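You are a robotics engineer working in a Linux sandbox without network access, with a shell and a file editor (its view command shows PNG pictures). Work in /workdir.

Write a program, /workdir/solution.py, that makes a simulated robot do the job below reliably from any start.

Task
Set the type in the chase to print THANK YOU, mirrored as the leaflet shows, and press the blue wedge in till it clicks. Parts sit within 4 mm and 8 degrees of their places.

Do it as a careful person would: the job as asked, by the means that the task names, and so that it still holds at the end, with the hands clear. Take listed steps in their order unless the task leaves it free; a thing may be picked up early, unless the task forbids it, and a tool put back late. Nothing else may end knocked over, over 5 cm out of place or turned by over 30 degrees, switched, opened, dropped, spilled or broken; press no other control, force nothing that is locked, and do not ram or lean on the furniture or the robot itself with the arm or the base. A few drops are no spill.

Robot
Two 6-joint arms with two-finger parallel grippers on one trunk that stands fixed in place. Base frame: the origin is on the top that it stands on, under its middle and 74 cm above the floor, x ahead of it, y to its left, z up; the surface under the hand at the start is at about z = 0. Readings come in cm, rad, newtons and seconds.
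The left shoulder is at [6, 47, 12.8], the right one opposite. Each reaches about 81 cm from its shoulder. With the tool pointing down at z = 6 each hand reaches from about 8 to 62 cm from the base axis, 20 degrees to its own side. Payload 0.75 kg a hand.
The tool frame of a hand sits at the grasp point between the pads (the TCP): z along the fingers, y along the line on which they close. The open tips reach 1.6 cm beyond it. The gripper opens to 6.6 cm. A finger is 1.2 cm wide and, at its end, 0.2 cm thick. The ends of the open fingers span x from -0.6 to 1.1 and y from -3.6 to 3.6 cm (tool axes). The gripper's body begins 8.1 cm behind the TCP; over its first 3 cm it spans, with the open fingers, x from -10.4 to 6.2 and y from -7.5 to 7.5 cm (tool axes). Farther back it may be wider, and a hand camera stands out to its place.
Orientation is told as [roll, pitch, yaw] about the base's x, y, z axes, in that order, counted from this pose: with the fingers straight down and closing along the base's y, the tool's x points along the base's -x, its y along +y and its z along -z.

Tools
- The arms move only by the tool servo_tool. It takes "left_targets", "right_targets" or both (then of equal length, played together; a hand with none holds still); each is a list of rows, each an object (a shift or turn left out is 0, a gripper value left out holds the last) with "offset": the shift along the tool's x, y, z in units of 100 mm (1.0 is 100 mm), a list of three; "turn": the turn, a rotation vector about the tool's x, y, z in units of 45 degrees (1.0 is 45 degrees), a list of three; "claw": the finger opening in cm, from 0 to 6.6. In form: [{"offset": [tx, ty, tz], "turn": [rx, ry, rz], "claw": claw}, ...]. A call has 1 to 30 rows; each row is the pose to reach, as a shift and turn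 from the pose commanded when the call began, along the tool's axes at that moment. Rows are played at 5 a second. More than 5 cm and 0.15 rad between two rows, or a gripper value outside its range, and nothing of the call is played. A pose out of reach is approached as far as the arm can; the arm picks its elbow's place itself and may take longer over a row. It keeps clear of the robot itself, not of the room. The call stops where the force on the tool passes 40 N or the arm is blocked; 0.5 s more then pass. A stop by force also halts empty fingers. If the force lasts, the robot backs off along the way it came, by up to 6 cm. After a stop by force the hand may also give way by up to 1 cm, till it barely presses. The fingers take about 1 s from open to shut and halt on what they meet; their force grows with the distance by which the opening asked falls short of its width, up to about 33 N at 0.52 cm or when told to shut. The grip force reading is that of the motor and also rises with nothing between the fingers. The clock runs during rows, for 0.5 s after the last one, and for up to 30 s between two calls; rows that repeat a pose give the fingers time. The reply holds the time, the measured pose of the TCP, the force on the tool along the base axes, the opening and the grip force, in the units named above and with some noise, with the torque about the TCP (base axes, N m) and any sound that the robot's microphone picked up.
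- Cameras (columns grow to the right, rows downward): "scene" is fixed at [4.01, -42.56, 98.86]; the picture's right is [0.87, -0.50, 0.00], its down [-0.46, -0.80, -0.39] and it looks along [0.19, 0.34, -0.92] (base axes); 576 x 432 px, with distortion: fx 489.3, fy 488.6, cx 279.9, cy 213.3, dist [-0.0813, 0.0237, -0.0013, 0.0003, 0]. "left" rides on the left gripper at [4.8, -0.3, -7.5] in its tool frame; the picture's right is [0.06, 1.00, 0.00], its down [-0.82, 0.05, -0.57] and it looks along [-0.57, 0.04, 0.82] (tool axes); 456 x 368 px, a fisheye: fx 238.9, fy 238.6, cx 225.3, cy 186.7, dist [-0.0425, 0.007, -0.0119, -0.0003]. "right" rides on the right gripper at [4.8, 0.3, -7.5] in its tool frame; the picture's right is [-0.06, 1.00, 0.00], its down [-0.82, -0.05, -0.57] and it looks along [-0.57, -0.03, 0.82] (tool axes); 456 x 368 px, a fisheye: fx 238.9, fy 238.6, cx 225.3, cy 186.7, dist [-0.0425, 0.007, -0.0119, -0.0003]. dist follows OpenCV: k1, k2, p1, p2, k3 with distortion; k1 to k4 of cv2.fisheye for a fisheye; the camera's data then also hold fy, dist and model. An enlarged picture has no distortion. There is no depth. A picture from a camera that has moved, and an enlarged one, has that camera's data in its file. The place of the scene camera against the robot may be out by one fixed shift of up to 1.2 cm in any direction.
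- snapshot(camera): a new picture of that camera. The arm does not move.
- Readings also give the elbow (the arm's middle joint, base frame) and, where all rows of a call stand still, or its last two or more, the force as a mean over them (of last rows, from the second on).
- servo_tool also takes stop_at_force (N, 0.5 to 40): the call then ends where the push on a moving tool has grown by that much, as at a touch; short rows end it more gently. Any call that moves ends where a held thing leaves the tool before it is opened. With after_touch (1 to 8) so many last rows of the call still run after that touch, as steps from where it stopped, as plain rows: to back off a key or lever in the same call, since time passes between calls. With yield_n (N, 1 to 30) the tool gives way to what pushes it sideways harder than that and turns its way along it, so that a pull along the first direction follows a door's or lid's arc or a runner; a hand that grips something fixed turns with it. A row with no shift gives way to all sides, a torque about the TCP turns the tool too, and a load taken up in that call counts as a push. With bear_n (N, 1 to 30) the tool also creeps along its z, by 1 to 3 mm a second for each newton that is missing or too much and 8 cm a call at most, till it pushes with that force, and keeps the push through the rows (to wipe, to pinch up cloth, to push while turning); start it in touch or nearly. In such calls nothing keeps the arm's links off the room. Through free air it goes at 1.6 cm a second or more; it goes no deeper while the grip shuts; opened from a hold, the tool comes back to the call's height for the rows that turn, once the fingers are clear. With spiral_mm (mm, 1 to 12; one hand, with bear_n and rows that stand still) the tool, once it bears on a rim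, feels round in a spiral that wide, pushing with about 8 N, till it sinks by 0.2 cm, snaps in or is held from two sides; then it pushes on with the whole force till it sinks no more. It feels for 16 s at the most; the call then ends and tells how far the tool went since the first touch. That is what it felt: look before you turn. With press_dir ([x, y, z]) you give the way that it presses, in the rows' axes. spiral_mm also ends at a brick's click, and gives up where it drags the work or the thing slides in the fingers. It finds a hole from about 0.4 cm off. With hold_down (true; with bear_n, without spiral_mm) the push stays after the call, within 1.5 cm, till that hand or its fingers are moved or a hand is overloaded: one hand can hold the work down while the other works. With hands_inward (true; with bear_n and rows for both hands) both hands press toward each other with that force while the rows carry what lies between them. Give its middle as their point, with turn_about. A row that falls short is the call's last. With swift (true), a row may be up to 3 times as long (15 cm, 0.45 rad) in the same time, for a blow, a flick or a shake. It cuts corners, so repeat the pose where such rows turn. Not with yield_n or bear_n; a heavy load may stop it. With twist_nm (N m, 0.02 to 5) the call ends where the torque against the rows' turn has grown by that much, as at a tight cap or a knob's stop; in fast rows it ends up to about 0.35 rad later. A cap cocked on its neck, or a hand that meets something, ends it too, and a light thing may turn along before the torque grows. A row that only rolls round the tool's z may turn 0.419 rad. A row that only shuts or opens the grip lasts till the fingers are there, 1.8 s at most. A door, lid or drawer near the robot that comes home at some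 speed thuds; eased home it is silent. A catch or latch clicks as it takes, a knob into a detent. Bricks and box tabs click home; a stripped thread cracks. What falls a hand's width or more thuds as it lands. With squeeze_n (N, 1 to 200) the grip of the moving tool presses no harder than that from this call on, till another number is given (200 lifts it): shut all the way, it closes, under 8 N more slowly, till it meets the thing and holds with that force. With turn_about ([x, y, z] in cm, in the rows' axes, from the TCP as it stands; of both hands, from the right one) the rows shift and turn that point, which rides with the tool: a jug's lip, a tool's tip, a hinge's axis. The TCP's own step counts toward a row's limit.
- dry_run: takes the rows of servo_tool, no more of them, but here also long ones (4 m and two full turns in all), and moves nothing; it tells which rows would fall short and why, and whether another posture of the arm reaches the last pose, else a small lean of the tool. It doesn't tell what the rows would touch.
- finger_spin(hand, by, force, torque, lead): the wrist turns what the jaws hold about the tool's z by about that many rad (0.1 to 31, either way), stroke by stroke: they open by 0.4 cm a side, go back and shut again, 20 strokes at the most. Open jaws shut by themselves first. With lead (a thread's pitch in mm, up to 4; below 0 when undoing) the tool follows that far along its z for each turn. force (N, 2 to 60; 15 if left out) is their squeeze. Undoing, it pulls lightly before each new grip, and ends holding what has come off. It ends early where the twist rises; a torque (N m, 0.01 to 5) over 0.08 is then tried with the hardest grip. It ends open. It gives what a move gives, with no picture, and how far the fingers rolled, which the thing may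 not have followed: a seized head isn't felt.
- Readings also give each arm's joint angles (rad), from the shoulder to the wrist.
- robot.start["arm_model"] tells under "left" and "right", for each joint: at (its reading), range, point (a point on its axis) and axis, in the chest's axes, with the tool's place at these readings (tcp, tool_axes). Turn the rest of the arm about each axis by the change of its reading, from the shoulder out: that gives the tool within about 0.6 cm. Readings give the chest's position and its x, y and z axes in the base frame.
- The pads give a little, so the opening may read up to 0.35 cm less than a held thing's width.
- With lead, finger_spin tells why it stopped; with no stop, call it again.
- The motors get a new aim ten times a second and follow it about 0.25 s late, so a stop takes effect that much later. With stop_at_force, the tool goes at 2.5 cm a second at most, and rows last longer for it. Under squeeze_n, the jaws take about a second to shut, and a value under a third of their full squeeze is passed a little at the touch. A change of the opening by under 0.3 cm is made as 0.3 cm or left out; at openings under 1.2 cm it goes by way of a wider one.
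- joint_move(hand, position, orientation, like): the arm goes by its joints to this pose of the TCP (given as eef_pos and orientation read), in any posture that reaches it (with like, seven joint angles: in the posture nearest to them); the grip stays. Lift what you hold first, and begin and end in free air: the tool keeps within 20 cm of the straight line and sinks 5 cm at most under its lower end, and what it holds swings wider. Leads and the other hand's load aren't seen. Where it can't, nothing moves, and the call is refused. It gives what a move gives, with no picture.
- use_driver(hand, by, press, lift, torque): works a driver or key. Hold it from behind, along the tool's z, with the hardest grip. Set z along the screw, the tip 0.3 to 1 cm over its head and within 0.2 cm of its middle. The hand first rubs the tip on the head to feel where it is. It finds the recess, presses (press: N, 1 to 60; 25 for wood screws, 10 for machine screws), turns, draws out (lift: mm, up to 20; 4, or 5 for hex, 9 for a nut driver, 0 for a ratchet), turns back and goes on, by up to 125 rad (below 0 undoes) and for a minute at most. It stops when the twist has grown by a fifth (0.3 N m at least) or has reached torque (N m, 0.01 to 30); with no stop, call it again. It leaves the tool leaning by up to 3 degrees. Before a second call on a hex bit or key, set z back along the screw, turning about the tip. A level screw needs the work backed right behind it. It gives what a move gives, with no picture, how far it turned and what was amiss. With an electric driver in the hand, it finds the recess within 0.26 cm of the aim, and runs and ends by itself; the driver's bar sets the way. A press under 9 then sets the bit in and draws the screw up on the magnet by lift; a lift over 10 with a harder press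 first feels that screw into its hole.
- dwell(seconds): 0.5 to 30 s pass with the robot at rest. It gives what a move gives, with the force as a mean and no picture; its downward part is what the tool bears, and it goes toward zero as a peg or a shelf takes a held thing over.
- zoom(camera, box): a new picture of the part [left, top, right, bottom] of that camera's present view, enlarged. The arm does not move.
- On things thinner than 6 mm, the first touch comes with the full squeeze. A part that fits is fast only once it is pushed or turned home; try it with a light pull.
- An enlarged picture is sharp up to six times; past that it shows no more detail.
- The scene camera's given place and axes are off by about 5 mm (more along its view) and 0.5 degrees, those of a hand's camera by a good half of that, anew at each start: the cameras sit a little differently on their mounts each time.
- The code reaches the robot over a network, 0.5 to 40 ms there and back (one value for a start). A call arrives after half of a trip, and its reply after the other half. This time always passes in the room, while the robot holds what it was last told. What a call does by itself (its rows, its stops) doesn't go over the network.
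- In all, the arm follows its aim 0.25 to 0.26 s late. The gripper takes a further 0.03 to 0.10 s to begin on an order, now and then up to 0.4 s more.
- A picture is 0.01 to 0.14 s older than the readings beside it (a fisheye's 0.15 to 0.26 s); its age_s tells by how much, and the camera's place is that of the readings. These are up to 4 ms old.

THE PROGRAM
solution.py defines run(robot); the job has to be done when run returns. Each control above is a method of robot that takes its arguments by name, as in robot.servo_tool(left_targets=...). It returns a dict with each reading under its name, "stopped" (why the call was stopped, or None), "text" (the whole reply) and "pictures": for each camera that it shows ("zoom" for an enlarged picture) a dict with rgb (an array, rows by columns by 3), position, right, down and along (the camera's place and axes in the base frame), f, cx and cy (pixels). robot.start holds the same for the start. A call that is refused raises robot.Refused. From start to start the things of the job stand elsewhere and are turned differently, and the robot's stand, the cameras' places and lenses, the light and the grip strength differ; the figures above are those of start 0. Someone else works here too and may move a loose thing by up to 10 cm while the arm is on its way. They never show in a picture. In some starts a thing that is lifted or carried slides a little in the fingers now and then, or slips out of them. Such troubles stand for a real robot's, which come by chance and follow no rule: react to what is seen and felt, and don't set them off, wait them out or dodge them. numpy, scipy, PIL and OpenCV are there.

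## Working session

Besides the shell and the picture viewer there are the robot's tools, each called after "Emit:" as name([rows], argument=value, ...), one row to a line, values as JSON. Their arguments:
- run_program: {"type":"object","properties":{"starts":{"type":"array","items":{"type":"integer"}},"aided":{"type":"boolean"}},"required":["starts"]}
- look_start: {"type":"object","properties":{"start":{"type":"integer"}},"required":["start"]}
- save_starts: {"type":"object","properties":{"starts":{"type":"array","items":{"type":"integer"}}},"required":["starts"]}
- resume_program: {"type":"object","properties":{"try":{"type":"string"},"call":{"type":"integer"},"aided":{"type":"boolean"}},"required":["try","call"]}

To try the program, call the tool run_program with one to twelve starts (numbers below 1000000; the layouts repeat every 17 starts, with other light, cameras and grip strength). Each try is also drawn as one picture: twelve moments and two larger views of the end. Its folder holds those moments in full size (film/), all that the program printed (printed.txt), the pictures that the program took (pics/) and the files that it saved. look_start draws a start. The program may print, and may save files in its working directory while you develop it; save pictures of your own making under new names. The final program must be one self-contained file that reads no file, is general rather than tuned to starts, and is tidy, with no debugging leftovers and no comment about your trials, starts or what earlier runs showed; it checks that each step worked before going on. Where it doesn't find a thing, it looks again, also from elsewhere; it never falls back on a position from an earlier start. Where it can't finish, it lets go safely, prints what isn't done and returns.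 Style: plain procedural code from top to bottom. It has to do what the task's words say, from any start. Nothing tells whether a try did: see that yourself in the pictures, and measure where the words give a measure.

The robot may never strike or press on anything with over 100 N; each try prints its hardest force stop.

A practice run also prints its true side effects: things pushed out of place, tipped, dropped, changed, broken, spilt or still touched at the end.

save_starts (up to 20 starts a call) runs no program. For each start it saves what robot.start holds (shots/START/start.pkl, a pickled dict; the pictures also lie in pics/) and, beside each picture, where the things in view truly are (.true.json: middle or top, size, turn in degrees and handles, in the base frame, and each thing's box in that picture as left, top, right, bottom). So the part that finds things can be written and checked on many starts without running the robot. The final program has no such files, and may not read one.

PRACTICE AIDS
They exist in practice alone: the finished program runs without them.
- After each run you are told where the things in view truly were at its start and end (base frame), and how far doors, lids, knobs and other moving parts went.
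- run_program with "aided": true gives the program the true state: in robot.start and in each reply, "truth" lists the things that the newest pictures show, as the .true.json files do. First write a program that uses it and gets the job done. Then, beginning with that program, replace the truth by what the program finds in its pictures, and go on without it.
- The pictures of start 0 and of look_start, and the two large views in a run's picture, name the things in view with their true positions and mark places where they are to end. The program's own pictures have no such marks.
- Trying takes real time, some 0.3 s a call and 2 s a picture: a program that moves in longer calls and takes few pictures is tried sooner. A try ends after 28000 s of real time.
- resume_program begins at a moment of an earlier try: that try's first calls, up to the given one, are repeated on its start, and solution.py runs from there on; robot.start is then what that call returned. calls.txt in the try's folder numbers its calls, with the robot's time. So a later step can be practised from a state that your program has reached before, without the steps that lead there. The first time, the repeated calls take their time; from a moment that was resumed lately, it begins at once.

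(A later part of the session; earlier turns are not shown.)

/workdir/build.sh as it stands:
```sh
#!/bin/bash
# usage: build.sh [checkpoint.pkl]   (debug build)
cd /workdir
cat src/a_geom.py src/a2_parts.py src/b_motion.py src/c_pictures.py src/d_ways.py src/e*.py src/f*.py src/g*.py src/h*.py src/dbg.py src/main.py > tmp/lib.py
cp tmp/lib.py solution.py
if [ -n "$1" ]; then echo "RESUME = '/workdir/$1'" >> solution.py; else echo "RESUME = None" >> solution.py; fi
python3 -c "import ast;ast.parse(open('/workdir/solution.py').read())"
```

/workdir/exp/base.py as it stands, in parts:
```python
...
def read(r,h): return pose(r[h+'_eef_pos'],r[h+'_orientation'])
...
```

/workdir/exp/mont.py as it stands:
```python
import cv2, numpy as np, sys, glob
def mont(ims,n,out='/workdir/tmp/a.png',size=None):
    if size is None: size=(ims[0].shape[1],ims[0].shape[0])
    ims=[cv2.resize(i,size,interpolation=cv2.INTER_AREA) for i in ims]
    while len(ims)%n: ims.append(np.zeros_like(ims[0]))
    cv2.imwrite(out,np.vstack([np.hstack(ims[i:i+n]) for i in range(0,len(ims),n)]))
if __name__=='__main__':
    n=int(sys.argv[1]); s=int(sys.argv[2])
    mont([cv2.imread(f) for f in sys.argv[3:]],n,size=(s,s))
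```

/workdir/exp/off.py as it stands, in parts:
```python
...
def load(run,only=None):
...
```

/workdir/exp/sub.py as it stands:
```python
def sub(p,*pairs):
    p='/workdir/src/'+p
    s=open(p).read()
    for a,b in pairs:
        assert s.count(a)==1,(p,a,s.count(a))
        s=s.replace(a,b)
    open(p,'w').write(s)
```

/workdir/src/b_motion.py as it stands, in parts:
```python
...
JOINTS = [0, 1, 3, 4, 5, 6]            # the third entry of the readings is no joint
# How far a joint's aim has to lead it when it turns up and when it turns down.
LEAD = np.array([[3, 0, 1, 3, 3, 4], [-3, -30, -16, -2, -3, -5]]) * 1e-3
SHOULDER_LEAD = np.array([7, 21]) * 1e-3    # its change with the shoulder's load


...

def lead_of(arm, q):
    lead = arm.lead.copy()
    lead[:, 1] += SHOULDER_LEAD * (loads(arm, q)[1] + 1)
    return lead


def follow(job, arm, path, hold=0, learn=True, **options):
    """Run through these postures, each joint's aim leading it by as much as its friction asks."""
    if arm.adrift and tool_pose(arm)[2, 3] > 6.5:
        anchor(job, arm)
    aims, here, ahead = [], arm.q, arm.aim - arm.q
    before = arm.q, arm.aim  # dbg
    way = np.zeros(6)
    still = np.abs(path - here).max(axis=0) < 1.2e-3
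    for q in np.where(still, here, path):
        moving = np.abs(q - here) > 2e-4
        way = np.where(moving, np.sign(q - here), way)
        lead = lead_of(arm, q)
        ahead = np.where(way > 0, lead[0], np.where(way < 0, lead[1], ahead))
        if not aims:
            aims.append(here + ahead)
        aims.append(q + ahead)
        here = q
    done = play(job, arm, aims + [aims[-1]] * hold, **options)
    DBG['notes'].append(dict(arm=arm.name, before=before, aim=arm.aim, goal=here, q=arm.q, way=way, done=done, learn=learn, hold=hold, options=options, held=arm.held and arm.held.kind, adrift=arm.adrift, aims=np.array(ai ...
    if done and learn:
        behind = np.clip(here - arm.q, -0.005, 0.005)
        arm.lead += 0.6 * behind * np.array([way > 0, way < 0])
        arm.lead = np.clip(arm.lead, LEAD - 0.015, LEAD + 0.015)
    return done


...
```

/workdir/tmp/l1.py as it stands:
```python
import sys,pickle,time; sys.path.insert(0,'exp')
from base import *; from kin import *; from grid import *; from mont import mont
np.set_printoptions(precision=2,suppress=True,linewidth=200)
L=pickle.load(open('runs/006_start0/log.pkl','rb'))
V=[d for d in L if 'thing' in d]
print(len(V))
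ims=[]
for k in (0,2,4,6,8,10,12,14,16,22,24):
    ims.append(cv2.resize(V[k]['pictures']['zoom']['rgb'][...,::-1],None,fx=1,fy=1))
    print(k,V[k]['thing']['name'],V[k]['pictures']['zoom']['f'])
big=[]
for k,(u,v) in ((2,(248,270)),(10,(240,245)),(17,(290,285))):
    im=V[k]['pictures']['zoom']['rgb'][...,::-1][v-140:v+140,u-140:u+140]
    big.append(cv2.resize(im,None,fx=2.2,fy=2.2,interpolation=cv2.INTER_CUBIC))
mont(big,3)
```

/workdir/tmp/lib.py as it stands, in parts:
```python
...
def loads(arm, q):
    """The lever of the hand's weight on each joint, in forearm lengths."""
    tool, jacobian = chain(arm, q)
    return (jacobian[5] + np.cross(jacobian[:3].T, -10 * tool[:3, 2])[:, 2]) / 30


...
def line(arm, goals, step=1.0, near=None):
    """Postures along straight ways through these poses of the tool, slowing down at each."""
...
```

```bash
cd /workdir; ./build.sh; cat exp/off.py | head -60; cat exp/l1.py; ls runs/018_start3 | grep -v dbg | head -50; du -sh runs; df -h /workdir | tail -1
```

```text
import sys, pickle, os, time
os.chdir('/workdir/tmp')
src=open('/workdir/tmp/lib.py').read().replace("open('log.txt', 'w')","sys.stdout")
exec(compile(src,'/workdir/tmp/lib.py','exec'))
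os.chdir('/workdir')
sys.path.insert(0,'/workdir/exp')
from mont import mont
def load(run,only=None):
    import glob
    d='/workdir/runs/%s/'%run
    L=pickle.load(open(d+'log.pkl','rb'))
    pics=[]
    for i,p in enumerate(L['pics']):
        if only is not None and i+1 not in only: pics.append(None); continue
        rgb=cv2.imdecode(p['png'],1) if 'png' in p else cv2.imread(d+p['file'])[...,::-1].copy()
        pic=make_picture(dict(p['raw'],rgb=rgb),np.eye(4))
        vars(pic).update(p['attrs']); pic.valid=cv2.imdecode(p['valid'],0); pic.shades-=p.get('shift',p.get('cast',np.float32([pic.cast[0],0,pic.cast[1]]))); pic.rgb=rgb; pic.info=p
        pics.append(pic)
    job=SimpleNamespace(**L['job'])
    return L,job,pics
def bgr(pic): return np.ascontiguousarray(pic.rgb[...,::-1])
def draw(pic,things,im=None,scale=1):
    im=bgr(pic).copy() if im is None else im
    if scale!=1: im=cv2.resize(im,None,fx=scale,fy=scale,interpolation=cv2.INTER_CUBIC)
    P=lambda t,x:(project(pic,apply(t.pose,x))+.5)*scale-.5
    for t in things:
        if t.kind not in LOOKS: continue
        for v in sightings(t.kind,t.pose,[pic],[]):
            for p in P(t,v.edges[(np.einsum('pjk,pk->pj',v.edges[:,2:],apply(inv(t.pose),pic.pose[:3,3])-v.edges[:,0]).max(1)>0),0]): cv2.circle(im,tuple((p*16).astype(int)),12,(0,255,255),-1,cv2.LINE_AA,4)
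            if t.kind in KINDS and v.facing:
                for c in cv2.findContours(glyph(t.kind).astype('u1'),cv2.RETR_LIST,cv2.CHAIN_APPROX_SIMPLE)[0]:
                    x=np.c_[(c[:,0]-100)/50,np.full(len(c),FACE)]
                    cv2.polylines(im,[(P(t,x)*16).astype('i4')],True,(255,255,0),1,cv2.LINE_AA,4)
    return im
def crop(pic,things,centre,r=2.8,size=240):
    c=project(pic,centre); h=max(np.abs(project(pic,centre+r*d)-c).max() for d in pic.pose[:3,:2].T); s=size/2/h
    M=np.array([[s,0,size/2-s*c[0]],[0,s,size/2-s*c[1]]])
    q=SimpleNamespace(**vars(pic)); q.f=pic.f*s; q.centre=s*pic.centre+M[:,2]; q.valid=cv2.warpAffine(pic.valid,M,(size,size))
    return draw(q,things,cv2.warpAffine(bgr(pic),M,(size,size),flags=cv2.INTER_CUBIC))
def label(im,s): cv2.putText(im,s,(2,12),0,0.42,(255,255,255),1,cv2.LINE_AA); return im
def kind_of(name):
    n=name.split()
    return n[1].upper() if n[0]=='letter' else {'heart':'heart','walnut':'bar','blue':'wedge','steel':'chase'}.get(n[0])
def truth_of(L,job):
    """true things in the job's world frame"""
    T={}
    for t in list(L['start'].get('truth',[]))+list(getattr(job,'truth',None) or []): T[(t['name'],tuple(t['centre']))]=t
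    T=list(T.values()); m=[t for t in T if 'board' in t['name']][0]
    off=np.r_[job.mat.pose[:2,3]-m['centre'][:2],0]
    out=[SimpleNamespace(kind=kind_of(t['name']),c=np.array(t['centre'])+off,yaw=t['yaw'],tilt=t['tilt']) for t in T if kind_of(t['name'])]
    for k,d,y in (('V',(-9.5,13.5),-86),('L',(-3.3,-13.5),-176),('E',(-9.5,-25.9),1)):
        if not any(t.kind==k for t in out): out.append(SimpleNamespace(kind=k,c=np.r_[job.mat.pose[:2,3]+d,2],yaw=y,tilt=0))
    return out
SURV=['010_start0','010_start4']+['011_start%d'%i for i in (18,20,22,24,25,26,29,30,31,33)]
def load_survey(run):
    L,job,pics=load(run)
    pics=[p for p in pics[1:]]
    if run[:3] in ('010','011'):
        for p in pics: p.shades[...,::2]+=np.float32([0.11,0.015])
    return L,job,pics
exec(open('/workdir/exp/off.py').read())
import matplotlib; matplotlib.use('Agg'); import matplotlib.pyplot as plt
fig,ax=plt.subplots(4,6,figsize=(18,11))
r=0
for run in sys.argv[1:]:
    L=pickle.load(open('runs/%s/log.pkl'%run,'rb'))
    for arm in L['job']['arms']:
        N=[n for n in L['notes'] if n['arm']==arm.name and n['done'] and n['learn'] and n['hold']>0 and not n['adrift']]
        d=np.array([n['aim']-n['q'] for n in N])*1e3; w=np.array([n['way'] for n in N]); ld=np.array([loads(arm,n['q']) for n in N])
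        moved=np.array([np.abs(n['q']-n['before'][0]) for n in N])
        for j in range(6):
            x=ld[:,j] if j else [n['clock'] for n in N]
            if j==5: x=[n['q'][5] for n in N]
            ax[r,j].scatter(x,d[:,j],c=w[:,j],cmap='coolwarm',s=np.where(moved[:,j]>0.02,14,3)); ax[r,j].set_title('%s %s j%d'%(run,arm.name,j),fontsize=9)
        r+=1
plt.tight_layout(); plt.savefig('tmp/a.png',dpi=80)
calls.txt
ck_0_0.pkl
ck_0_1.pkl
ck_10_0.pkl
ck_11_0.pkl
ck_11_1.pkl
ck_11_2.pkl
ck_1_0.pkl
ck_1_1.pkl
ck_1_2.pkl
ck_2_0.pkl
ck_3_0.pkl
ck_3_1.pkl
ck_4_0.pkl
ck_5_0.pkl
ck_6_0.pkl
ck_7_0.pkl
ck_7_1.pkl
ck_8_0.pkl
ck_8_1.pkl
ck_9_0.pkl
ck_9_1.pkl
film
film.png
log.pkl
log.txt
pics
printed.txt
solution.py
1.8G	runs
/dev/vda        252G  3.3G   78G   4% /
```

```bash
cd /workdir; export OMP_NUM_THREADS=1 OPENBLAS_NUM_THREADS=1; cat > exp/plot.py <<'E'
def scatter(x,y,c=None,s=None,title='',size=(300,240),ylim=None):
    x=np.asarray(x,float); y=np.asarray(y,float)
    im=np.full((size[1],size[0],3),255,'u1')
    x0,x1=x.min(),x.max()+1e-9; y0,y1=ylim or (y.min(),y.max()+1e-9)
    px=lambda a:int(35+(a-x0)/(x1-x0)*(size[0]-45)); py=lambda b:int(size[1]-20-(b-y0)/(y1-y0)*(size[1]-40))
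    for t in np.linspace(y0,y1,5):
        cv2.line(im,(35,py(t)),(size[0],py(t)),(225,225,225)); cv2.putText(im,'%.3g'%t,(0,py(t)+4),0,0.33,(0,0,0),1,cv2.LINE_AA)
    for t in np.linspace(x0,x1,4): cv2.putText(im,'%.3g'%t,(px(t)-15,size[1]-4),0,0.33,(0,0,0),1,cv2.LINE_AA)
    for i in range(len(x)):
        col={1:(0,0,220),-1:(220,0,0),0:(0,160,0)}[int(c[i])] if c is not None else (0,0,0)
        cv2.circle(im,(px(x[i]),py(y[i])),int(s[i]) if s is not None else 2,col,-1,cv2.LINE_AA)
    cv2.putText(im,title,(40,12),0,0.4,(0,0,0),1,cv2.LINE_AA)
    return im
E
cat > exp/l1.py <<'E'
exec(open('/workdir/exp/off.py').read()); exec(open('/workdir/exp/plot.py').read())
rows=[]
for run in sys.argv[1:]:
    L=pickle.load(open('runs/%s/log.pkl'%run,'rb'))
    for arm in L['job']['arms']:
        N=[n for n in L['notes'] if n['arm']==arm.name and n['done'] and n['learn'] and n['hold']>0 and not n['adrift']]
        d=np.array([n['aim']-n['q'] for n in N])*1e3; w=np.array([n['way'] for n in N]); ld=np.array([loads(arm,n['q']) for n in N])
        moved=np.array([np.abs(n['q']-n['before'][0]) for n in N])
        ims=[]
        for j in range(6):
            x=ld[:,j] if j else [n['clock'] for n in N]
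            if j==5: x=[n['q'][5] for n in N]
            ims.append(scatter(x,d[:,j],w[:,j],np.where(moved[:,j]>0.02,2,1),'%s %s j%d'%(run,arm.name,j)))
        rows.append(np.hstack(ims))
cv2.imwrite('tmp/a.png',np.vstack(rows))
E
python3 exp/l1.py 018_start3 018_start5
```

```text
(no output)
```

View /workdir/tmp/a.png

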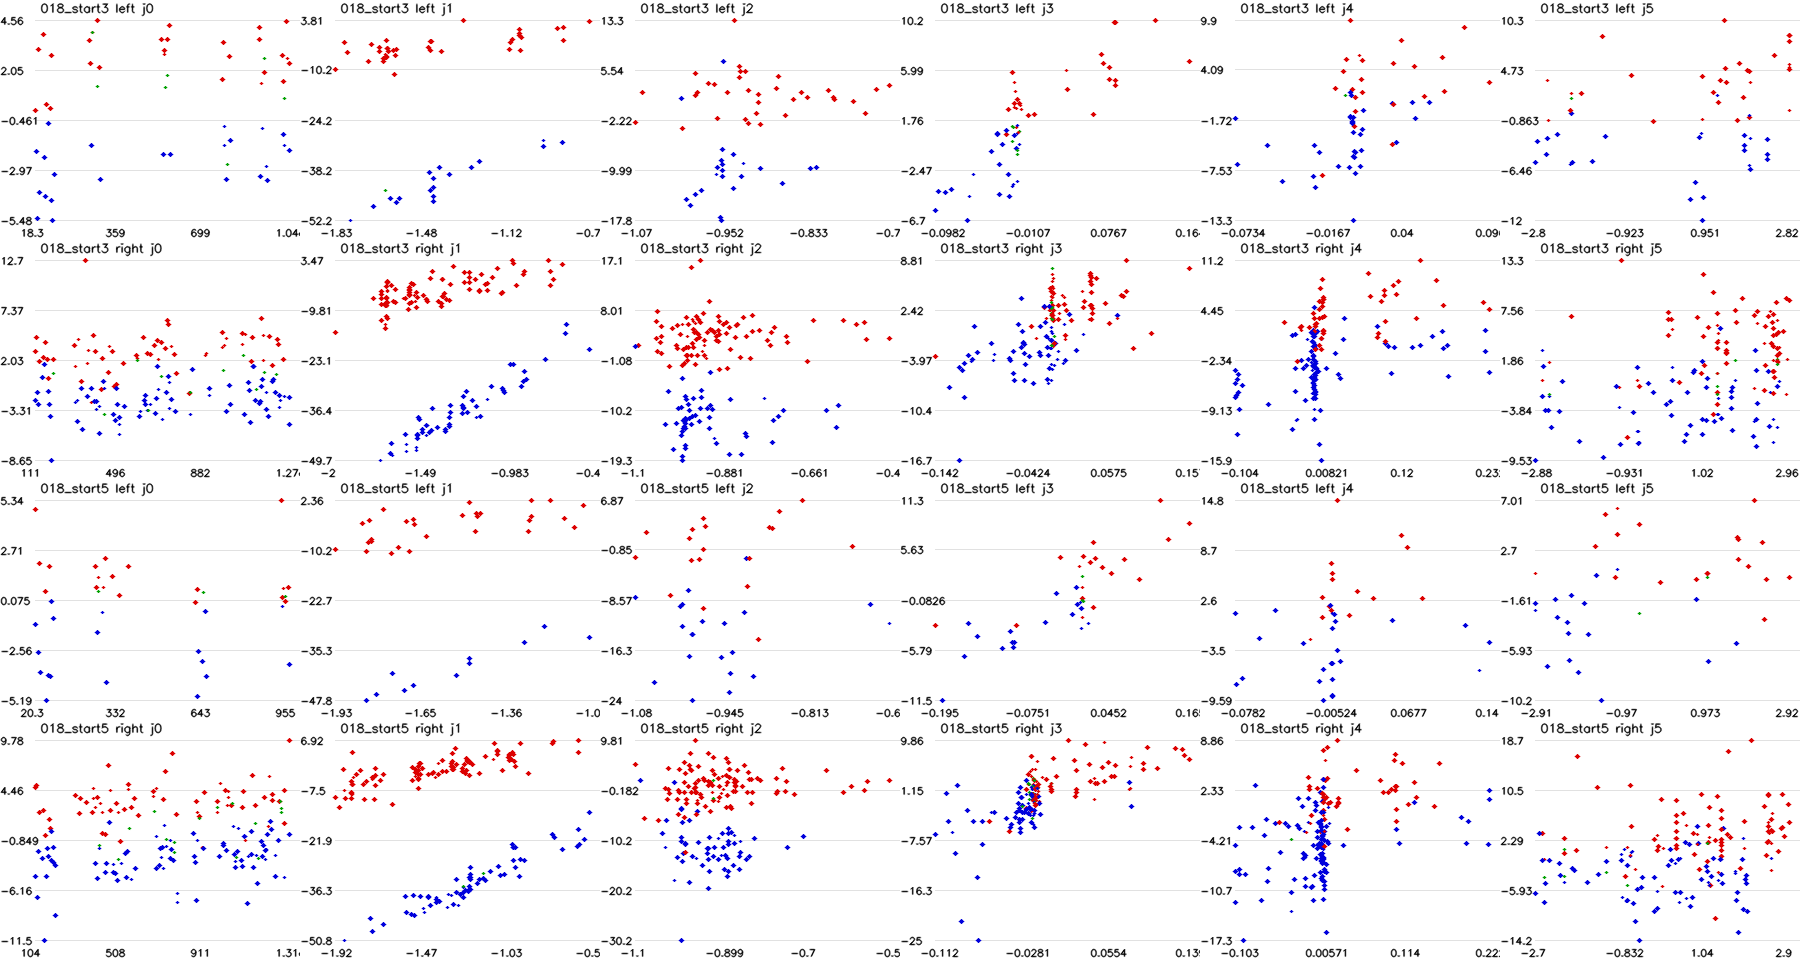

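```bash
cd /workdir; export OMP_NUM_THREADS=1 OPENBLAS_NUM_THREADS=1; cat > exp/l2.py <<'E'
exec(open('/workdir/exp/off.py').read())
for run in sys.argv[1:]:
    L=pickle.load(open('runs/%s/log.pkl'%run,'rb'))
    for arm in L['job']['arms']:
        N=[n for n in L['notes'] if n['arm']==arm.name and n['done'] and n['learn'] and n['hold']>0 and not n['adrift']]
        if len(N)<60: continue
        d=np.array([n['aim']-n['q'] for n in N])*1e3; w=np.array([n['way'] for n in N]); ld=np.array([loads(arm,n['q']) for n in N])
        err=np.array([n['goal']-n['q'] for n in N])*1e3
        moved=np.array([np.abs(n['q']-n['before'][0]) for n in N])
        print(run,arm.name,len(N))
        for j in range(6):
            s='  j%d'%j
            for way in (1,-1):
                k=(w[:,j]==way)&(moved[:,j]>0.005)
                A=np.c_[np.ones(k.sum()),ld[k,j]+(j in(1,2))] if j in (1,2,3,4) else np.ones((k.sum(),1))
                c=np.linalg.lstsq(A,d[k,j],rcond=None)[0]
                s+='  way %2d n%3d %-16s res %.1f  now %.1f'%(way,k.sum(),c,np.std(d[k,j]-A@c),np.sqrt(np.mean(err[k,j]**2)))
            print(s)
E
python3 exp/l2.py 018_start3 018_start5
```

```text
018_start3 right 151
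  j0  way  1 n 52 [2.9]            res 2.4  now 2.7  way -1 n 64 [-2.15]          res 1.9  now 2.2
  j1  way  1 n 94 [-1.49  8.65]    res 2.8  now 3.0  way -1 n 47 [-29.81  25.6 ]  res 2.6  now 2.9
  j2  way  1 n 89 [3.12 2.09]      res 3.3  now 3.4  way -1 n 55 [-11.4   -4.19]  res 3.9  now 4.4
  j3  way  1 n 58 [ 2.1  27.05]    res 2.5  now 3.2  way -1 n 59 [-1.68 35.16]    res 2.9  now 3.7
  j4  way  1 n 49 [ 2.98 20.36]    res 2.6  now 3.9  way -1 n 97 [-3.75 20.18]    res 3.5  now 4.2
  j5  way  1 n 68 [3.57]           res 3.8  now 4.5  way -1 n 58 [-3.06]          res 3.3  now 3.7
018_start5 right 168
  j0  way  1 n 55 [3.17]           res 2.2  now 2.4  way -1 n 75 [-2.73]          res 2.2  now 2.6
  j1  way  1 n 96 [ 2.32 10.47]    res 2.6  now 3.2  way -1 n 62 [-29.02  25.3 ]  res 2.5  now 3.3
  j2  way  1 n103 [0.21 3.56]      res 3.3  now 3.6  way -1 n 58 [-10.25 -16.45]  res 4.7  now 5.2
  j3  way  1 n 66 [ 1.7  47.12]    res 2.5  now 3.4  way -1 n 64 [-0.97 63.84]    res 4.2  now 5.5
  j4  way  1 n 53 [ 0.99 16.52]    res 2.9  now 3.7  way -1 n111 [-5.05 18.74]    res 3.9  now 4.6
  j5  way  1 n 77 [3.45]           res 4.9  now 5.5  way -1 n 67 [-3.6]           res 4.0  now 4.7
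```

```bash
cd /workdir; python3 - <<'E'
exec(open('exp/sub.py').read())
sub('b_motion.py',
("""# How far a joint's aim has to lead it when it turns up and when it turns down.
LEAD = np.array([[3, 0, 1, 3, 3, 4], [-3, -30, -16, -2, -3, -5]]) * 1e-3
SHOULDER_LEAD = np.array([7, 21]) * 1e-3    # its change with the shoulder's load
""","""# How far a joint's aim has to lead it when it turns up and when it turns down, and how that grows with its load.
LEAD = np.array([[3, 9, 2, 2, 2, 3.5], [-2.5, -4.5, -12, -1.5, -4, -3.5]]) * 1e-3
LOAD_LEAD = np.array([[0, 9, 0, 40, 20, 0], [0, 25, 0, 40, 20, 0]]) * 1e-3
"""),
("""def lead_of(arm, q):
    lead = arm.lead.copy()
    lead[:, 1] += SHOULDER_LEAD * (loads(arm, q)[1] + 1)
    return lead


""",""),
("lead = lead_of(arm, q)","lead = arm.lead + LOAD_LEAD * loads(arm, q)"),
("arm.lead += 0.6 * behind","arm.lead += 0.35 * behind"))
E
./build.sh && echo ok
```

```text
ok
```

Emit:
run_program(starts=[4,7,10,11,12,13], aided=true)

```text
start 4: the program ran to its end; ended at 1236 s after 667 calls; force stops 0; side effects: none; picture: runs/019_start4/film.png
truly, at the start (base frame, cm): letter t type block middle [13.3, 26.6, 2.0], turned 21.0 degrees; letter h type block middle [6.7, -31.8, 1.2], turned -20.0 degrees; letter a type block middle [33.9, -23.5, 2.0], turned 11.0 degrees; letter n type block middle [21.8, 19.6, 2.0], turned 27.0 degrees; letter k type block middle [25.4, -27.9, 2.0], turned -73.0 degrees; heart type block middle [5.9, -18.9, 1.2], turned 70.0 degrees; letter y type block middle [7.9, 26.7, 1.8], turned 59.0 degrees; letter o type block middle [16.2, 33.3, 2.0], turned 99.0 degrees; letter u type block middle [7.1, -10.7, 1.6], turned -80.0 degrees; heart type block middle [25.2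, 28.9, 2.0], turned 165.0 degrees; walnut spacing bar middle [28.3, -3.1, 1.6], turned -93.0 degrees; blue locking wedge middle [37.0, -2.4, 1.1], turned -91.0 degrees; letter e type block middle [13.0, -23.9, 2.0], turned 1.0 degrees
truly, at the end (base frame, cm): letter t type block middle [23.2, -3.2, 2.3], turned -90.0 degrees; letter h type block middle [23.2, -0.9, 2.3], turned 90.0 degrees; letter a type block middle [23.2, 1.5, 2.3], turned -90.0 degrees; letter n type block middle [23.2, 3.9, 2.3], turned -90.0 degrees; letter k type block middle [23.2, 6.3, 2.3], turned -90.0 degrees; heart type block middle [18.6, 6.3, 2.3], turned -90.0 degrees; letter y type block middle [18.5, -0.6, 2.3], turned -90.0 degrees; letter o type block middle [18.6, 1.8, 2.3], turned -90.0 degrees; letter u type block middle [18.6, 4.0, 2.3], turned -89.0 degrees; heart type block middle [18.6, -3.1, 2.3], turned -90.0 degrees; walnut spacing bar middle [20.9, 1.6, 1.9], turned 90.0 degrees; blue locking wedge middle [16.2, 1.7, 2.7], turned 90.0 degrees; letter e type block middle [13.0, -23.9, 2.0], turned 1.0 degrees
THANK YOU is set and the wedge has clicked in
real 1107 cpu 132 mem 271

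start 7: the program ran to its end; ended at 1177 s after 677 calls; force stops 0; side effects: none; picture: runs/019_start7/film.png
truly, at the start (base frame, cm): letter t type block middle [17.1, 14.4, 1.5], turned 78.0 degrees; letter h type block middle [18.6, -26.9, 2.0], turned -165.0 degrees; letter a type block middle [33.7, -49.2, 2.0], turned -134.0 degrees; letter n type block middle [15.3, -8.8, 1.2], turned -158.0 degrees; letter k type block middle [28.5, -46.4, 2.0], turned -101.0 degrees; heart type block middle [42.9, -42.2, 2.0], turned 66.0 degrees; letter y type block middle [38.3, 12.2, 2.0], turned 28.0 degrees; letter o type block middle [31.7, 13.3, 2.0], turned 103.0 degrees; letter u type block middle [30.4, 3.9, 2.0], turned 127.0 degrees; heart type block middle [24.9, 11.9, 2.0], turned 65.0 degrees; walnut spacing bar middle [36.5, -38.0, 1.6], turned -88.0 degrees; blue locking wedge middle [41.3, -25.8, 1.6], turned -96.0 degrees; letter v type block middle [23.0, -4.5, 2.0], turned -86.0 degrees; steel chase middle [29.3, -18.0, 1.6], turned -90.0 degrees; type project board middle [32.5, -18.0, 0.4], turned -90.0 degrees; letter l type block middle [29.2, -31.5, 2.0], turned -176.0 degrees
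truly, at the end (base frame, cm): letter t type block middle [33.2, -22.9, 2.3], turned -90.0 degrees; letter h type block middle [33.2, -20.6, 2.3], turned 90.0 degrees; letter a type block middle [33.2, -18.2, 2.3], turned -90.0 degrees; letter n type block middle [33.2, -15.7, 2.3], turned 90.0 degrees; letter k type block middle [33.2, -13.3, 2.3], turned -90.0 degrees; heart type block middle [28.6, -22.7, 2.3], turned -90.0 degrees; letter y type block middle [28.6, -20.3, 2.3], turned -90.0 degrees; letter o type block middle [28.6, -17.9, 2.3], turned 90.0 degrees; letter u type block middle [28.6, -15.7, 2.3], turned -90.0 degrees; heart type block middle [28.5, -13.4, 2.3], turned -90.0 degrees; walnut spacing bar middle [30.9, -18.1, 1.9], turned 90.0 degrees; blue locking wedge middle [26.2, -18.0, 2.7], turned 90.0 degrees; letter e type block middle [23.0, -43.9, 2.0], turned 1.0 degrees; letter l type block middle [29.2, -31.5, 2.0], turned -176.0 degrees; steel chase middle [29.3, -18.0, 1.6], turned -90.0 degrees; type project board middle [32.5, -18.0, 0.4], turned -90.0 degrees
THANK YOU is set and the wedge has clicked in
real 1071 cpu 133 mem 267

start 10: the program ran to its end; ended at 1198 s after 669 calls; force stops 0; side effects: none; picture: runs/019_start10/film.png
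truly, at the start (base frame, cm): letter t type block middle [32.2, 7.7, 2.0], turned -138.0 degrees; letter h type block middle [19.5, -20.3, 2.0], turned -77.0 degrees; letter a type block middle [17.6, -33.9, 1.8], turned 71.0 degrees; letter n type block middle [35.0, 2.8, 2.0], turned -159.0 degrees; letter k type block middle [35.3, -39.4, 2.0], turned -166.0 degrees; heart type block middle [24.9, -28.3, 2.0], turned -144.0 degrees; letter y type block middle [27.3, 22.7, 2.0], turned -146.0 degrees; letter o type block middle [27.9, 14.9, 2.0], turned 152.0 degrees; letter u type block middle [19.1, 21.8, 2.0], turned -107.0 degrees; heart type block middle [18.8, -14.4, 2.0], turned -42.0 degrees; walnut spacing bar middle [41.2, -2.7, 1.6], turned -76.0 degrees; blue locking wedge middle [44.0, -28.8, 1.6], turned -97.0 degrees; steel chase middle [29.3, -8.0, 1.6], turned -90.0 degrees; type project board middle [32.5, -8.0, 0.4], turned -90.0 degrees; letter v type block middle [23.0, 5.5, 2.0], turned -86.0 degrees; letter l type block middle [29.2, -21.5, 2.0], turned -176.0 degrees
truly, at the end (base frame, cm): letter t type block middle [33.2, -12.9, 2.3], turned -90.0 degrees; letter h type block middle [33.2, -10.7, 2.3], turned -90.0 degrees; letter a type block middle [33.2, -8.3, 2.3], turned -90.0 degrees; letter n type block middle [33.2, -5.8, 2.3], turned -90.0 degrees; letter k type block middle [33.2, -3.3, 2.3], turned -90.0 degrees; heart type block middle [28.6, -12.8, 2.3], turned -90.0 degrees; letter y type block middle [28.5, -10.3, 2.3], turned -90.0 degrees; letter o type block middle [28.6, -8.0, 2.3], turned 90.0 degrees; letter u type block middle [28.6, -5.8, 2.3], turned -90.0 degrees; heart type block middle [28.5, -3.4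, 2.3], turned -90.0 degrees; walnut spacing bar middle [30.9, -8.1, 1.9], turned 90.0 degrees; blue locking wedge middle [26.2, -8.0, 2.7], turned 90.0 degrees; letter e type block middle [23.0, -33.9, 2.0], turned 1.0 degrees; letter l type block middle [29.2, -21.5, 2.0], turned -176.0 degrees
setting the T: the part has been moved
THANK YOU is set and the wedge has clicked in
real 1070 cpu 118 mem 267

start 11: the program ran to its end; ended at 1933 s after 1056 calls; force stops 0; side effects: none; picture: runs/019_start11/film.png
truly, at the start (base frame, cm): letter t type block middle [20.4, 21.0, 2.0], turned 154.0 degrees; letter h type block middle [32.2, -27.2, 2.0], turned -61.0 degrees; letter a type block middle [20.5, -19.3, 2.0], turned 3.0 degrees; letter n type block middle [17.6, -5.3, 1.7], turned -89.0 degrees; letter k type block middle [29.2, -33.7, 2.0], turned -25.0 degrees; heart type block middle [18.8, -30.4, 2.0], turned 17.0 degrees; letter y type block middle [18.7, 28.5, 2.0], turned -30.0 degrees; letter o type block middle [36.0, 16.9, 2.0], turned -5.0 degrees; letter u type block middle [35.1, 28.1, 2.0], turned 1.0 degrees; heart type block middle [25.8, 26.0, 2.0], turned -137.0 degrees; walnut spacing bar middle [36.5, -23.0, 1.6], turned -88.0 degrees; blue locking wedge middle [42.5, -5.9, 1.6], turned 116.0 degrees; letter e type block middle [23.0, -28.9, 2.0], turned 1.0 degrees; letter l type block middle [29.2, -16.5, 2.0], turned -176.0 degrees; letter v type block middle [23.0, 10.5, 2.0], turned -86.0 degrees
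truly, at the end (base frame, cm): letter t type block middle [33.6, -7.6, 2.3], turned -89.0 degrees; letter h type block middle [33.5, -5.4, 2.3], turned -89.0 degrees; letter a type block middle [33.5, -2.9, 2.3], turned -89.0 degrees; letter n type block middle [33.5, -0.5, 2.3], turned 91.0 degrees; letter k type block middle [33.4, 1.9, 2.3], turned -89.0 degrees; heart type block middle [43.4, -30.9, 2.0], turned 0.0 degrees; letter y type block middle [28.9, -4.8, 2.3], turned -170.0 degrees; letter o type block middle [28.8, -2.5, 2.3], turned 91.0 degrees; letter u type block middle [28.8, -0.3, 2.3], turned -89.0 degrees; heart type block middle [28.7, 2.0, 2.3], turned -89.0 degrees; walnut spacing bar middle [31.2, -2.8, 1.9], turned 91.0 degrees; blue locking wedge middle [26.5, -2.8, 2.7], turned 91.0 degrees; letter e type block middle [23.0, -28.9, 2.0], turned 1.0 degrees; letter l type block middle [29.2, -16.5, 2.0], turned -176.0 degrees
setting the U: no way to move the U
setting the U: no way to move the U
setting the U: no way to move the U
setting the U: no way to move the U
setting the U: no way to move the U
setting the U: the fingers met something on their way to the part
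setting the wedge: the right arm was stopped on its way
setting the heart: no way to move the heart
setting the heart: no way to move the heart
setting the heart: no way to move the heart
setting the heart: no way to move the heart
setting the heart: no way to move the heart
setting the heart: the heart does not go into its place
setting the heart: the heart does not go into its place
setting the heart: the heart does not go into its place
setting the heart: the heart does not go into its place
stopping: the heart cannot be set
not set: heart
real 1654 cpu 160 mem 268

start 12: the program ran to its end; ended at 1232 s after 684 calls; force stops 0; side effects: none; picture: runs/019_start12/film.png
truly, at the start (base frame, cm): letter t type block middle [16.4, -20.5, 1.1], turned 162.0 degrees; letter h type block middle [35.0, -51.6, 1.6], turned -44.0 degrees; letter a type block middle [28.7, -50.9, 1.7], turned 143.0 degrees; letter n type block middle [17.3, 5.0, 1.6], turned 144.0 degrees; letter k type block middle [20.2, -29.9, 2.0], turned 49.0 degrees; heart type block middle [49.3, -40.9, 1.2], turned -64.0 degrees; letter y type block middle [37.0, 12.7, 2.0], turned 100.0 degrees; letter o type block middle [29.1, 13.6, 2.0], turned 4.0 degrees; letter u type block middle [22.5, 2.5, 2.0], turned -77.0 degrees; heart type block middle [36.1, 6.1, 2.0], turned 80.0 degrees; walnut spacing bar middle [36.5, -38.0, 1.6], turned -88.0 degrees; blue locking wedge middle [42.3, -38.0, 2.4], turned -92.0 degrees; steel chase middle [29.3, -18.0, 1.6], turned -90.0 degrees; type project board middle [32.5, -18.0, 0.4], turned -90.0 degrees; letter v type block middle [23.0, -4.5, 2.0], turned -86.0 degrees; letter l type block middle [29.2, -31.5,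 2.0], turned -176.0 degrees
truly, at the end (base frame, cm): letter t type block middle [33.2, -22.9, 2.3], turned -90.0 degrees; letter h type block middle [33.2, -20.7, 2.3], turned 90.0 degrees; letter a type block middle [33.2, -18.3, 2.3], turned -90.0 degrees; letter n type block middle [33.2, -15.8, 2.3], turned 90.0 degrees; letter k type block middle [33.2, -13.3, 2.3], turned -90.0 degrees; heart type block middle [28.6, -13.3, 2.3], turned -90.0 degrees; letter y type block middle [28.6, -20.3, 2.3], turned -90.0 degrees; letter o type block middle [28.6, -17.9, 2.3], turned -90.0 degrees; letter u type block middle [28.6, -15.7, 2.3], turned -90.0 degrees; heart type block middle [28.6, -22.8, 2.3], turned -90.0 degrees; walnut spacing bar middle [30.9, -18.0, 1.9], turned 90.0 degrees; blue locking wedge middle [26.2, -18.0, 2.7], turned 90.0 degrees; letter e type block middle [23.0, -43.9, 2.0], turned 1.0 degrees; letter l type block middle [29.2, -31.5, 2.0], turned -176.0 degrees; steel chase middle [29.3, -18.0, 1.6], turned -90.0 degrees; type project board middle [32.5, -18.0, 0.4], turned -90.0 degrees
THANK YOU is set and the wedge has clicked in
real 1156 cpu 142 mem 267

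start 13: the program ran to its end; ended at 1272 s after 718 calls; force stops 0; side effects: none; picture: runs/019_start13/film.png
truly, at the start (base frame, cm): letter t type block middle [36.4, 13.6, 2.0], turned -99.0 degrees; letter h type block middle [27.2, -42.2, 2.0], turned 79.0 degrees; letter a type block middle [35.0, -41.7, 2.0], turned 49.0 degrees; letter n type block middle [19.0, 15.4, 1.6], turned -168.0 degrees; letter k type block middle [17.1, -14.6, 1.6], turned -58.0 degrees; heart type block middle [31.6, -52.2, 1.2], turned -103.0 degrees; letter y type block middle [19.0, 2.7, 2.0], turned -139.0 degrees; letter o type block middle [35.4, 8.6, 2.0], turned 135.0 degrees; letter u type block middle [29.5, -7.5, 2.0], turned 14.0 degrees; heart type block middle [15.7, 8.2, 1.2], turned 105.0 degrees; walnut spacing bar middle [43.9, -25.0, 1.6], turned 134.0 degrees; blue locking wedge middle [43.3, -37.7, 1.6], turned -80.0 degrees; letter v type block middle [23.0, -4.5, 2.0], turned -86.0 degrees; steel chase middle [29.3, -18.0, 1.6], turned -90.0 degrees; type project board middle [32.5, -18.0, 0.4], turned -90.0 degrees; letter l type block middle [29.2, -31.5, 2.0], turned -176.0 degrees
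truly, at the end (base frame, cm): letter t type block middle [33.2, -22.9, 2.3], turned -90.0 degrees; letter h type block middle [33.2, -20.7, 2.3], turned 90.0 degrees; letter a type block middle [33.2, -18.3, 2.3], turned -90.0 degrees; letter n type block middle [33.2, -15.8, 2.3], turned -90.0 degrees; letter k type block middle [33.2, -13.4, 2.3], turned -90.0 degrees; heart type block middle [28.6, -22.8, 2.3], turned -90.0 degrees; letter y type block middle [28.6, -20.3, 2.3], turned -90.0 degrees; letter o type block middle [28.6, -17.9, 2.3], turned 90.0 degrees; letter u type block middle [28.6, -15.7, 2.3], turned -90.0 degrees; heart type block middle [28.6, -13.4, 2.3], turned -90.0 degrees; walnut spacing bar middle [30.9, -18.1, 1.9], turned -90.0 degrees; blue locking wedge middle [26.2, -18.0, 2.7], turned 90.0 degrees; letter e type block middle [23.0, -43.9, 2.0], turned 1.0 degrees; letter l type block middle [29.2, -31.5, 2.0], turned -176.0 degrees; steel chase middle [29.4, -18.0, 1.6], turned -90.0 degrees; type project board middle [32.5, -18.0, 0.4], turned -90.0 degrees
setting the O: the left arm does not reach
setting the O: the left arm does not reach
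setting the O: the left arm does not reach
setting the wedge: the part is not in the fingers
THANK YOU is set and the wedge has clicked in
real 1174 cpu 132 mem 267
```

```bash
cd /workdir; grep -n "CHECKPOINT\|TROUBLE\|LOST\|UNSEATED\|reply\|SLID" runs/019_start11/log.txt | cut -c1-260; echo; awk '/CHECKPOINT 9_0/,/CHECKPOINT 10_0/' runs/019_start11/log.txt | cut -c1-240
```

```text
4:[197|c55|p35] CHECKPOINT 0_0 call 123
10:[266|c69|p38] CHECKPOINT 0_1 call 144
21:[318|c88|p44] CHECKPOINT 1_0 call 175
32:[363|c105|p50] CHECKPOINT 2_0 call 204
37:[389|c114|p54]    in hand SLID 1.14/1.20 e0.67 p0.99 i0.91 [-0.    1.48  0.3  -0.02  0.05 -0.25]
43:[411|c122|p56] CHECKPOINT 3_0 call 233
49:[449|c135|p59] CHECKPOINT 3_1 call 253
60:[507|c153|p65] CHECKPOINT 4_0 call 283
71:[560|c171|p71] CHECKPOINT 5_0 call 313
81:[612|c189|p78] CHECKPOINT 6_0 call 344
92:[665|c209|p84] CHECKPOINT 7_0 call 376
98:[715|c225|p87] CHECKPOINT 7_1 call 399
109:[775|c247|p93] CHECKPOINT 8_0 call 433
115:[816|c262|p96] CHECKPOINT 8_1 call 455
126:[876|c284|p102] CHECKPOINT 9_0 call 489
132:[915|c298|p105] CHECKPOINT 9_1 call 510
137:[949|c309|p109]    in hand SLID 1.19/1.30 e0.77 p0.98 i0.89 [ 0.09  2.26 -0.02 -0.03  0.03 -0.19]
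142:[971|c318|p111]     T(-0.02 -0.09 0 e73 p93 i92) H(0.02 -0.08 0 e73 p94 i92) A(-0.03 -0.07 0 e74 p92 i94) N(0.01 -0.07 0 e72 p92 i91) K(-0.04 -0.05 -0 e69 p94 i90) bar(-0.01 -0.05 0 e74 p91 i0) heart(-0.02 -0.16 0 e73 p98 i96) Y(0.01 -0.15 0 e72 p97 i96) O
143:[971|c318|p111] CHECKPOINT 9_2 call 542
146:[978|c320|p113] TROUBLE no way to move the U
147:[978|c320|p113] CHECKPOINT 9_3 call 548
150:[987|c322|p115] TROUBLE no way to move the U
151:[987|c322|p115] CHECKPOINT 9_4 call 554
154:[996|c324|p117] TROUBLE no way to move the U
155:[996|c324|p117] CHECKPOINT 9_5 call 560
158:[1005|c326|p119] TROUBLE no way to move the U
159:[1005|c326|p119] CHECKPOINT 9_6 call 566
162:[1014|c328|p121] TROUBLE no way to move the U
163:[1014|c328|p121] CHECKPOINT 9_7 call 572
167:[1041|c336|p124] TROUBLE the fingers met something on their way to the part
168:[1044|c338|p124] CHECKPOINT 9_8 call 588
173:[1079|c351|p128]    in hand SLID 1.19/1.26 e0.75 p0.99 i0.87 [-0.44  2.08  0.67 -0.1   0.05  0.08]
179:[1103|c360|p130] CHECKPOINT 10_0 call 622
185:[1144|c375|p133] CHECKPOINT 10_1 call 644
190:[1182|c387|p137]    in hand SLID 1.19/1.26 e0.72 p0.96 i0.95 [-0.04  1.44  0.02  0.14  0.05 -0.17]
196:[1206|c395|p139] CHECKPOINT 11_0 call 676
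202:[1244|c409|p142] CHECKPOINT 11_1 call 697
208:[1279|c422|p145] CHECKPOINT 11_2 call 717
213:[1305|c431|p148]   reply: ['stopped in row 8 (right hand): the held thing left the tool; the commanded pose is now the measured one']
214:[1305|c431|p148] TROUBLE the right arm was stopped on its way
215:[1305|c431|p148] LOST wedge [27.34 -2.71  9.14]
216:[1308|c433|p148] CHECKPOINT 11_3 call 735
223:[1372|c453|p155] CHECKPOINT 11_4 call 770
229:[1415|c468|p158] CHECKPOINT 11_5 call 792
234:[1436|c476|p163]    in hand SLID 0.75/0.96 e0.60 p0.84 i0.00 [-0.19 -6.13  0.87 -0.15  0.05 -0.17]
238:[1449|c481|p165]    in hand SLID 0.71/0.86 e0.56 p0.84 i0.00 [-1.55  2.36  0.62  0.12  0.17 -0.13]
245:[1469|c489|p165]   reply: ['heard: snap']
249:[1481|c495|p167]     T(-0.03 -0.06 0 e75 p93 i89) H(0.01 -0.07 0 e74 p92 i89) A(-0.04 -0.07 0 e72 p92 i91) N(0.00 -0.07 0 e70 p91 i89) K(-0.02 -0.06 -0 e67 p92 i89) bar(-0.09 -0.04 1 e65 p81 i0) heart(-0.25 -0.52 2 e31 p55 i35) UNSEATED Y(-0.17 -0.04 0 e71
250:[1481|c495|p167] CHECKPOINT 6_1 call 834
253:[1489|c497|p169] TROUBLE no way to move the heart
254:[1489|c497|p169] CHECKPOINT 6_2 call 840
257:[1507|c501|p171] TROUBLE no way to move the heart
258:[1507|c501|p171] CHECKPOINT 6_3 call 848
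261:[1516|c503|p173] TROUBLE no way to move the heart
262:[1516|c503|p173] CHECKPOINT 6_4 call 854
265:[1524|c505|p175] TROUBLE no way to move the heart
266:[1524|c505|p175] CHECKPOINT 6_5 call 860
269:[1533|c507|p177] TROUBLE no way to move the heart
270:[1533|c507|p177] CHECKPOINT 6_6 call 866
276:[1573|c522|p180] CHECKPOINT 6_7 call 888
282:[1609|c535|p183] CHECKPOINT 6_8 call 908
287:[1638|c544|p187]    in hand SLID 1.23/1.27 e0.72 p0.99 i0.96 [-0.12  1.93  0.06 -0.    0.05 -0.1 ]
299:[1672|c554|p189] TROUBLE the heart does not go into its place
301:[1687|c560|p189] CHECKPOINT 6_9 call 944
318:[1750|c579|p195] TROUBLE the heart does not go into its place
320:[1764|c585|p195] CHECKPOINT 6_10 call 980
337:[1832|c606|p201] TROUBLE the heart does not go into its place
339:[1846|c612|p201] CHECKPOINT 6_11 call 1018
356:[1908|c631|p207] TROUBLE the heart does not go into its place
358:[1924|c637|p207] CHECKPOINT 6_12 call 1054

[876|c284|p102] CHECKPOINT 9_0 call 489
[892|c288|p104] inspected U -> U e0.72 p0.98 i0.90 f2.0
[892|c288|p104]     est U [36.03 28.37  1.86] yaw 0.8 lean 0.0 | true [36.08 28.4   2.  ] 1.0 0 [0.8, 3.1] err [-0.05 -0.03 -0.14]
[895|c289|p105] pick U left tilt 0 w2.2 e0.69 p1.00 i0.96 [ 0.08 -0.01  0.01]
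[901|c292|p105]    closed 2.04 miss [-0.04 -0.19 -0.23  0.06  0.07 -0.11]
[907|c294|p105] put U at [22.48  6.3 ] tilt 0, left 0
[915|c298|p105] CHECKPOINT 9_1 call 510
[921|c300|p107] inspected U -> U e0.78 p0.98 i0.88 f2.0
[921|c300|p107]     est U [22.52  6.29  1.99] yaw -0.5 lean 0.0 | true [22.58  6.3   2.  ] 0.0 0 [0.8, 3.1] err [-0.06 -0.01 -0.01]
[936|c304|p108] pick U right tilt 0 w3.0 e0.81 p0.99 i0.88 [-0.04  0.14 -0.02]
[942|c307|p108]    closed 2.89 miss [-0.08 -0.14 -0.15 -0.1   0.07 -0.04]
[949|c309|p109]    in hand SLID 1.19/1.30 e0.77 p0.98 i0.89 [ 0.09  2.26 -0.02 -0.03  0.03 -0.19]
[949|c309|p109]     est U [29.27 -0.03  5.97] yaw -90.2 lean 2.1 | true [29.28  0.    6.  ] -90.0 0 [4.8, 7.2] err [-0.01 -0.03 -0.03]
[956|c312|p109]    led to [-0.44 -0.41  0.72] now [-0.39 -0.53  0.69] [ 0.21  0.08 -0.04] F [0.9 0.6 3.9]
[958|c313|p109]    led to [ 0.2  -0.03  0.72] now [ 0.06 -0.11  0.84] [ 0.16  0.23 -0.01] F [ 7.5 18.7 -2.2]
[971|c318|p111] review chase e0.72 [ 0.07 -0.03  0.01  0.  ]
[971|c318|p111]     T(-0.02 -0.09 0 e73 p93 i92) H(0.02 -0.08 0 e73 p94 i92) A(-0.03 -0.07 0 e74 p92 i94) N(0.01 -0.07 0 e72 p92 i91) K(-0.04 -0.05 -0 e69 p94 i90) bar(-0.01 -0.05 0 e74 p91 i0) heart(-0.02 -0.16 0 e73 p98 i96) Y(0.01 -0.15 
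[971|c318|p111] CHECKPOINT 9_2 call 542
[978|c320|p113] inspected U -> U e0.79 p0.98 i0.90 f2.0
[978|c320|p113]     est U [29.45  0.13  2.19] yaw -88.1 lean 0.0 | true [29.48  0.1   2.3 ] -88.0 0 [1.1, 3.4] err [-0.03  0.03 -0.11]
[978|c320|p113] TROUBLE no way to move the U
[978|c320|p113] CHECKPOINT 9_3 call 548
[987|c322|p115] inspected U -> U e0.78 p0.99 i0.91 f2.0
[987|c322|p115]     est U [29.51  0.14  2.21] yaw -88.1 lean 0.0 | true [29.48  0.1   2.3 ] -88.0 0 [1.1, 3.4] err [ 0.04  0.04 -0.09]
[987|c322|p115] TROUBLE no way to move the U
[987|c322|p115] CHECKPOINT 9_4 call 554
[996|c324|p117] inspected U -> U e0.78 p0.98 i0.91 f2.0
[996|c324|p117]     est U [29.52  0.13  2.21] yaw -87.9 lean 0.0 | true [29.48  0.1   2.3 ] -88.0 0 [1.1, 3.4] err [ 0.04  0.03 -0.09]
[996|c324|p117] TROUBLE no way to move the U
[996|c324|p117] CHECKPOINT 9_5 call 560
[1005|c326|p119] inspected U -> U e0.78 p0.98 i0.91 f2.0
[1005|c326|p119]     est U [29.48  0.16  2.19] yaw -88.0 lean 0.0 | true [29.48  0.1   2.3 ] -88.0 0 [1.1, 3.4] err [ 0.    0.06 -0.11]
[1005|c326|p119] TROUBLE no way to move the U
[1005|c326|p119] CHECKPOINT 9_6 call 566
[1014|c328|p121] inspected U -> U e0.78 p0.99 i0.90 f2.0
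[1014|c328|p121]     est U [29.52  0.13  2.2 ] yaw -87.9 lean 0.0 | true [29.48  0.1   2.3 ] -88.0 0 [1.1, 3.4] err [ 0.04  0.03 -0.1 ]
[1014|c328|p121] TROUBLE no way to move the U
[1014|c328|p121] CHECKPOINT 9_7 call 572
[1024|c330|p123] inspected U -> U e0.78 p0.98 i0.92 f2.0
[1024|c330|p123]     est U [29.49  0.14  2.2 ] yaw -88.1 lean 0.0 | true [29.48  0.1   2.3 ] -88.0 0 [1.1, 3.4] err [ 0.01  0.04 -0.1 ]
[1036|c334|p124] pick U left tilt 20 w2.2 e0.83 p0.99 i0.93 [-0.01 -0.08  0.01]
[1041|c336|p124] TROUBLE the fingers met something on their way to the part
[1044|c338|p124] CHECKPOINT 9_8 call 588
[1052|c340|p126] inspected U -> U e0.76 p0.97 i0.89 f2.0
[1052|c340|p126]     est U [29.5   0.06  2.23] yaw -88.2 lean 0.0 | true [29.48  0.1   2.3 ] -88.0 0 [1.1, 3.4] err [ 0.03 -0.04 -0.07]
[1065|c344|p127] pick U right tilt 0 w3.0 e0.81 p1.00 i0.92 [0.02 0.13 0.  ]
[1076|c349|p127]    closed 2.89 miss [-0.03 -0.36 -0.07 -0.15  0.09  0.24]
[1079|c351|p128]    in hand SLID 1.19/1.26 e0.75 p0.99 i0.87 [-0.44  2.08  0.67 -0.1   0.05  0.08]
[1079|c351|p128]     est U [29.09 -0.13  5.8 ] yaw -90.4 lean 2.0 | true [29.08  0.    5.9 ] -91.0 1 [4.7, 7.1] err [ 0.02 -0.13 -0.1 ]
[1086|c354|p128]    led to [-0.42 -0.4   0.19] now [-0.42 -0.51  0.  ] [ 0.01 -0.16  0.35] F [1.2 2.7 4.4]
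[1088|c355|p128]    led to [ 0.2  -0.03  0.19] now [ 0.09 -0.07  0.17] [-0.02  0.32  0.3 ] F [ 7.2 18.2 -1.8]
[1103|c360|p130] review chase e0.74 [-0.05  0.04  0.01  0.  ]
[1103|c360|p130]     T(0.01 -0.08 0 e72 p97 i92) H(0.04 -0.10 -0 e72 p96 i91) A(-0.01 -0.07 0 e73 p95 i94) N(0.03 -0.07 0 e70 p95 i91) K(-0.03 -0.08 -0 e66 p94 i90) bar(-0.09 -0.07 -0 e74 p91 i0) heart(0.01 -0.38 0 e73 p99 i97) Y(0.05 -0.39
[1103|c360|p130] CHECKPOINT 10_0 call 622
```

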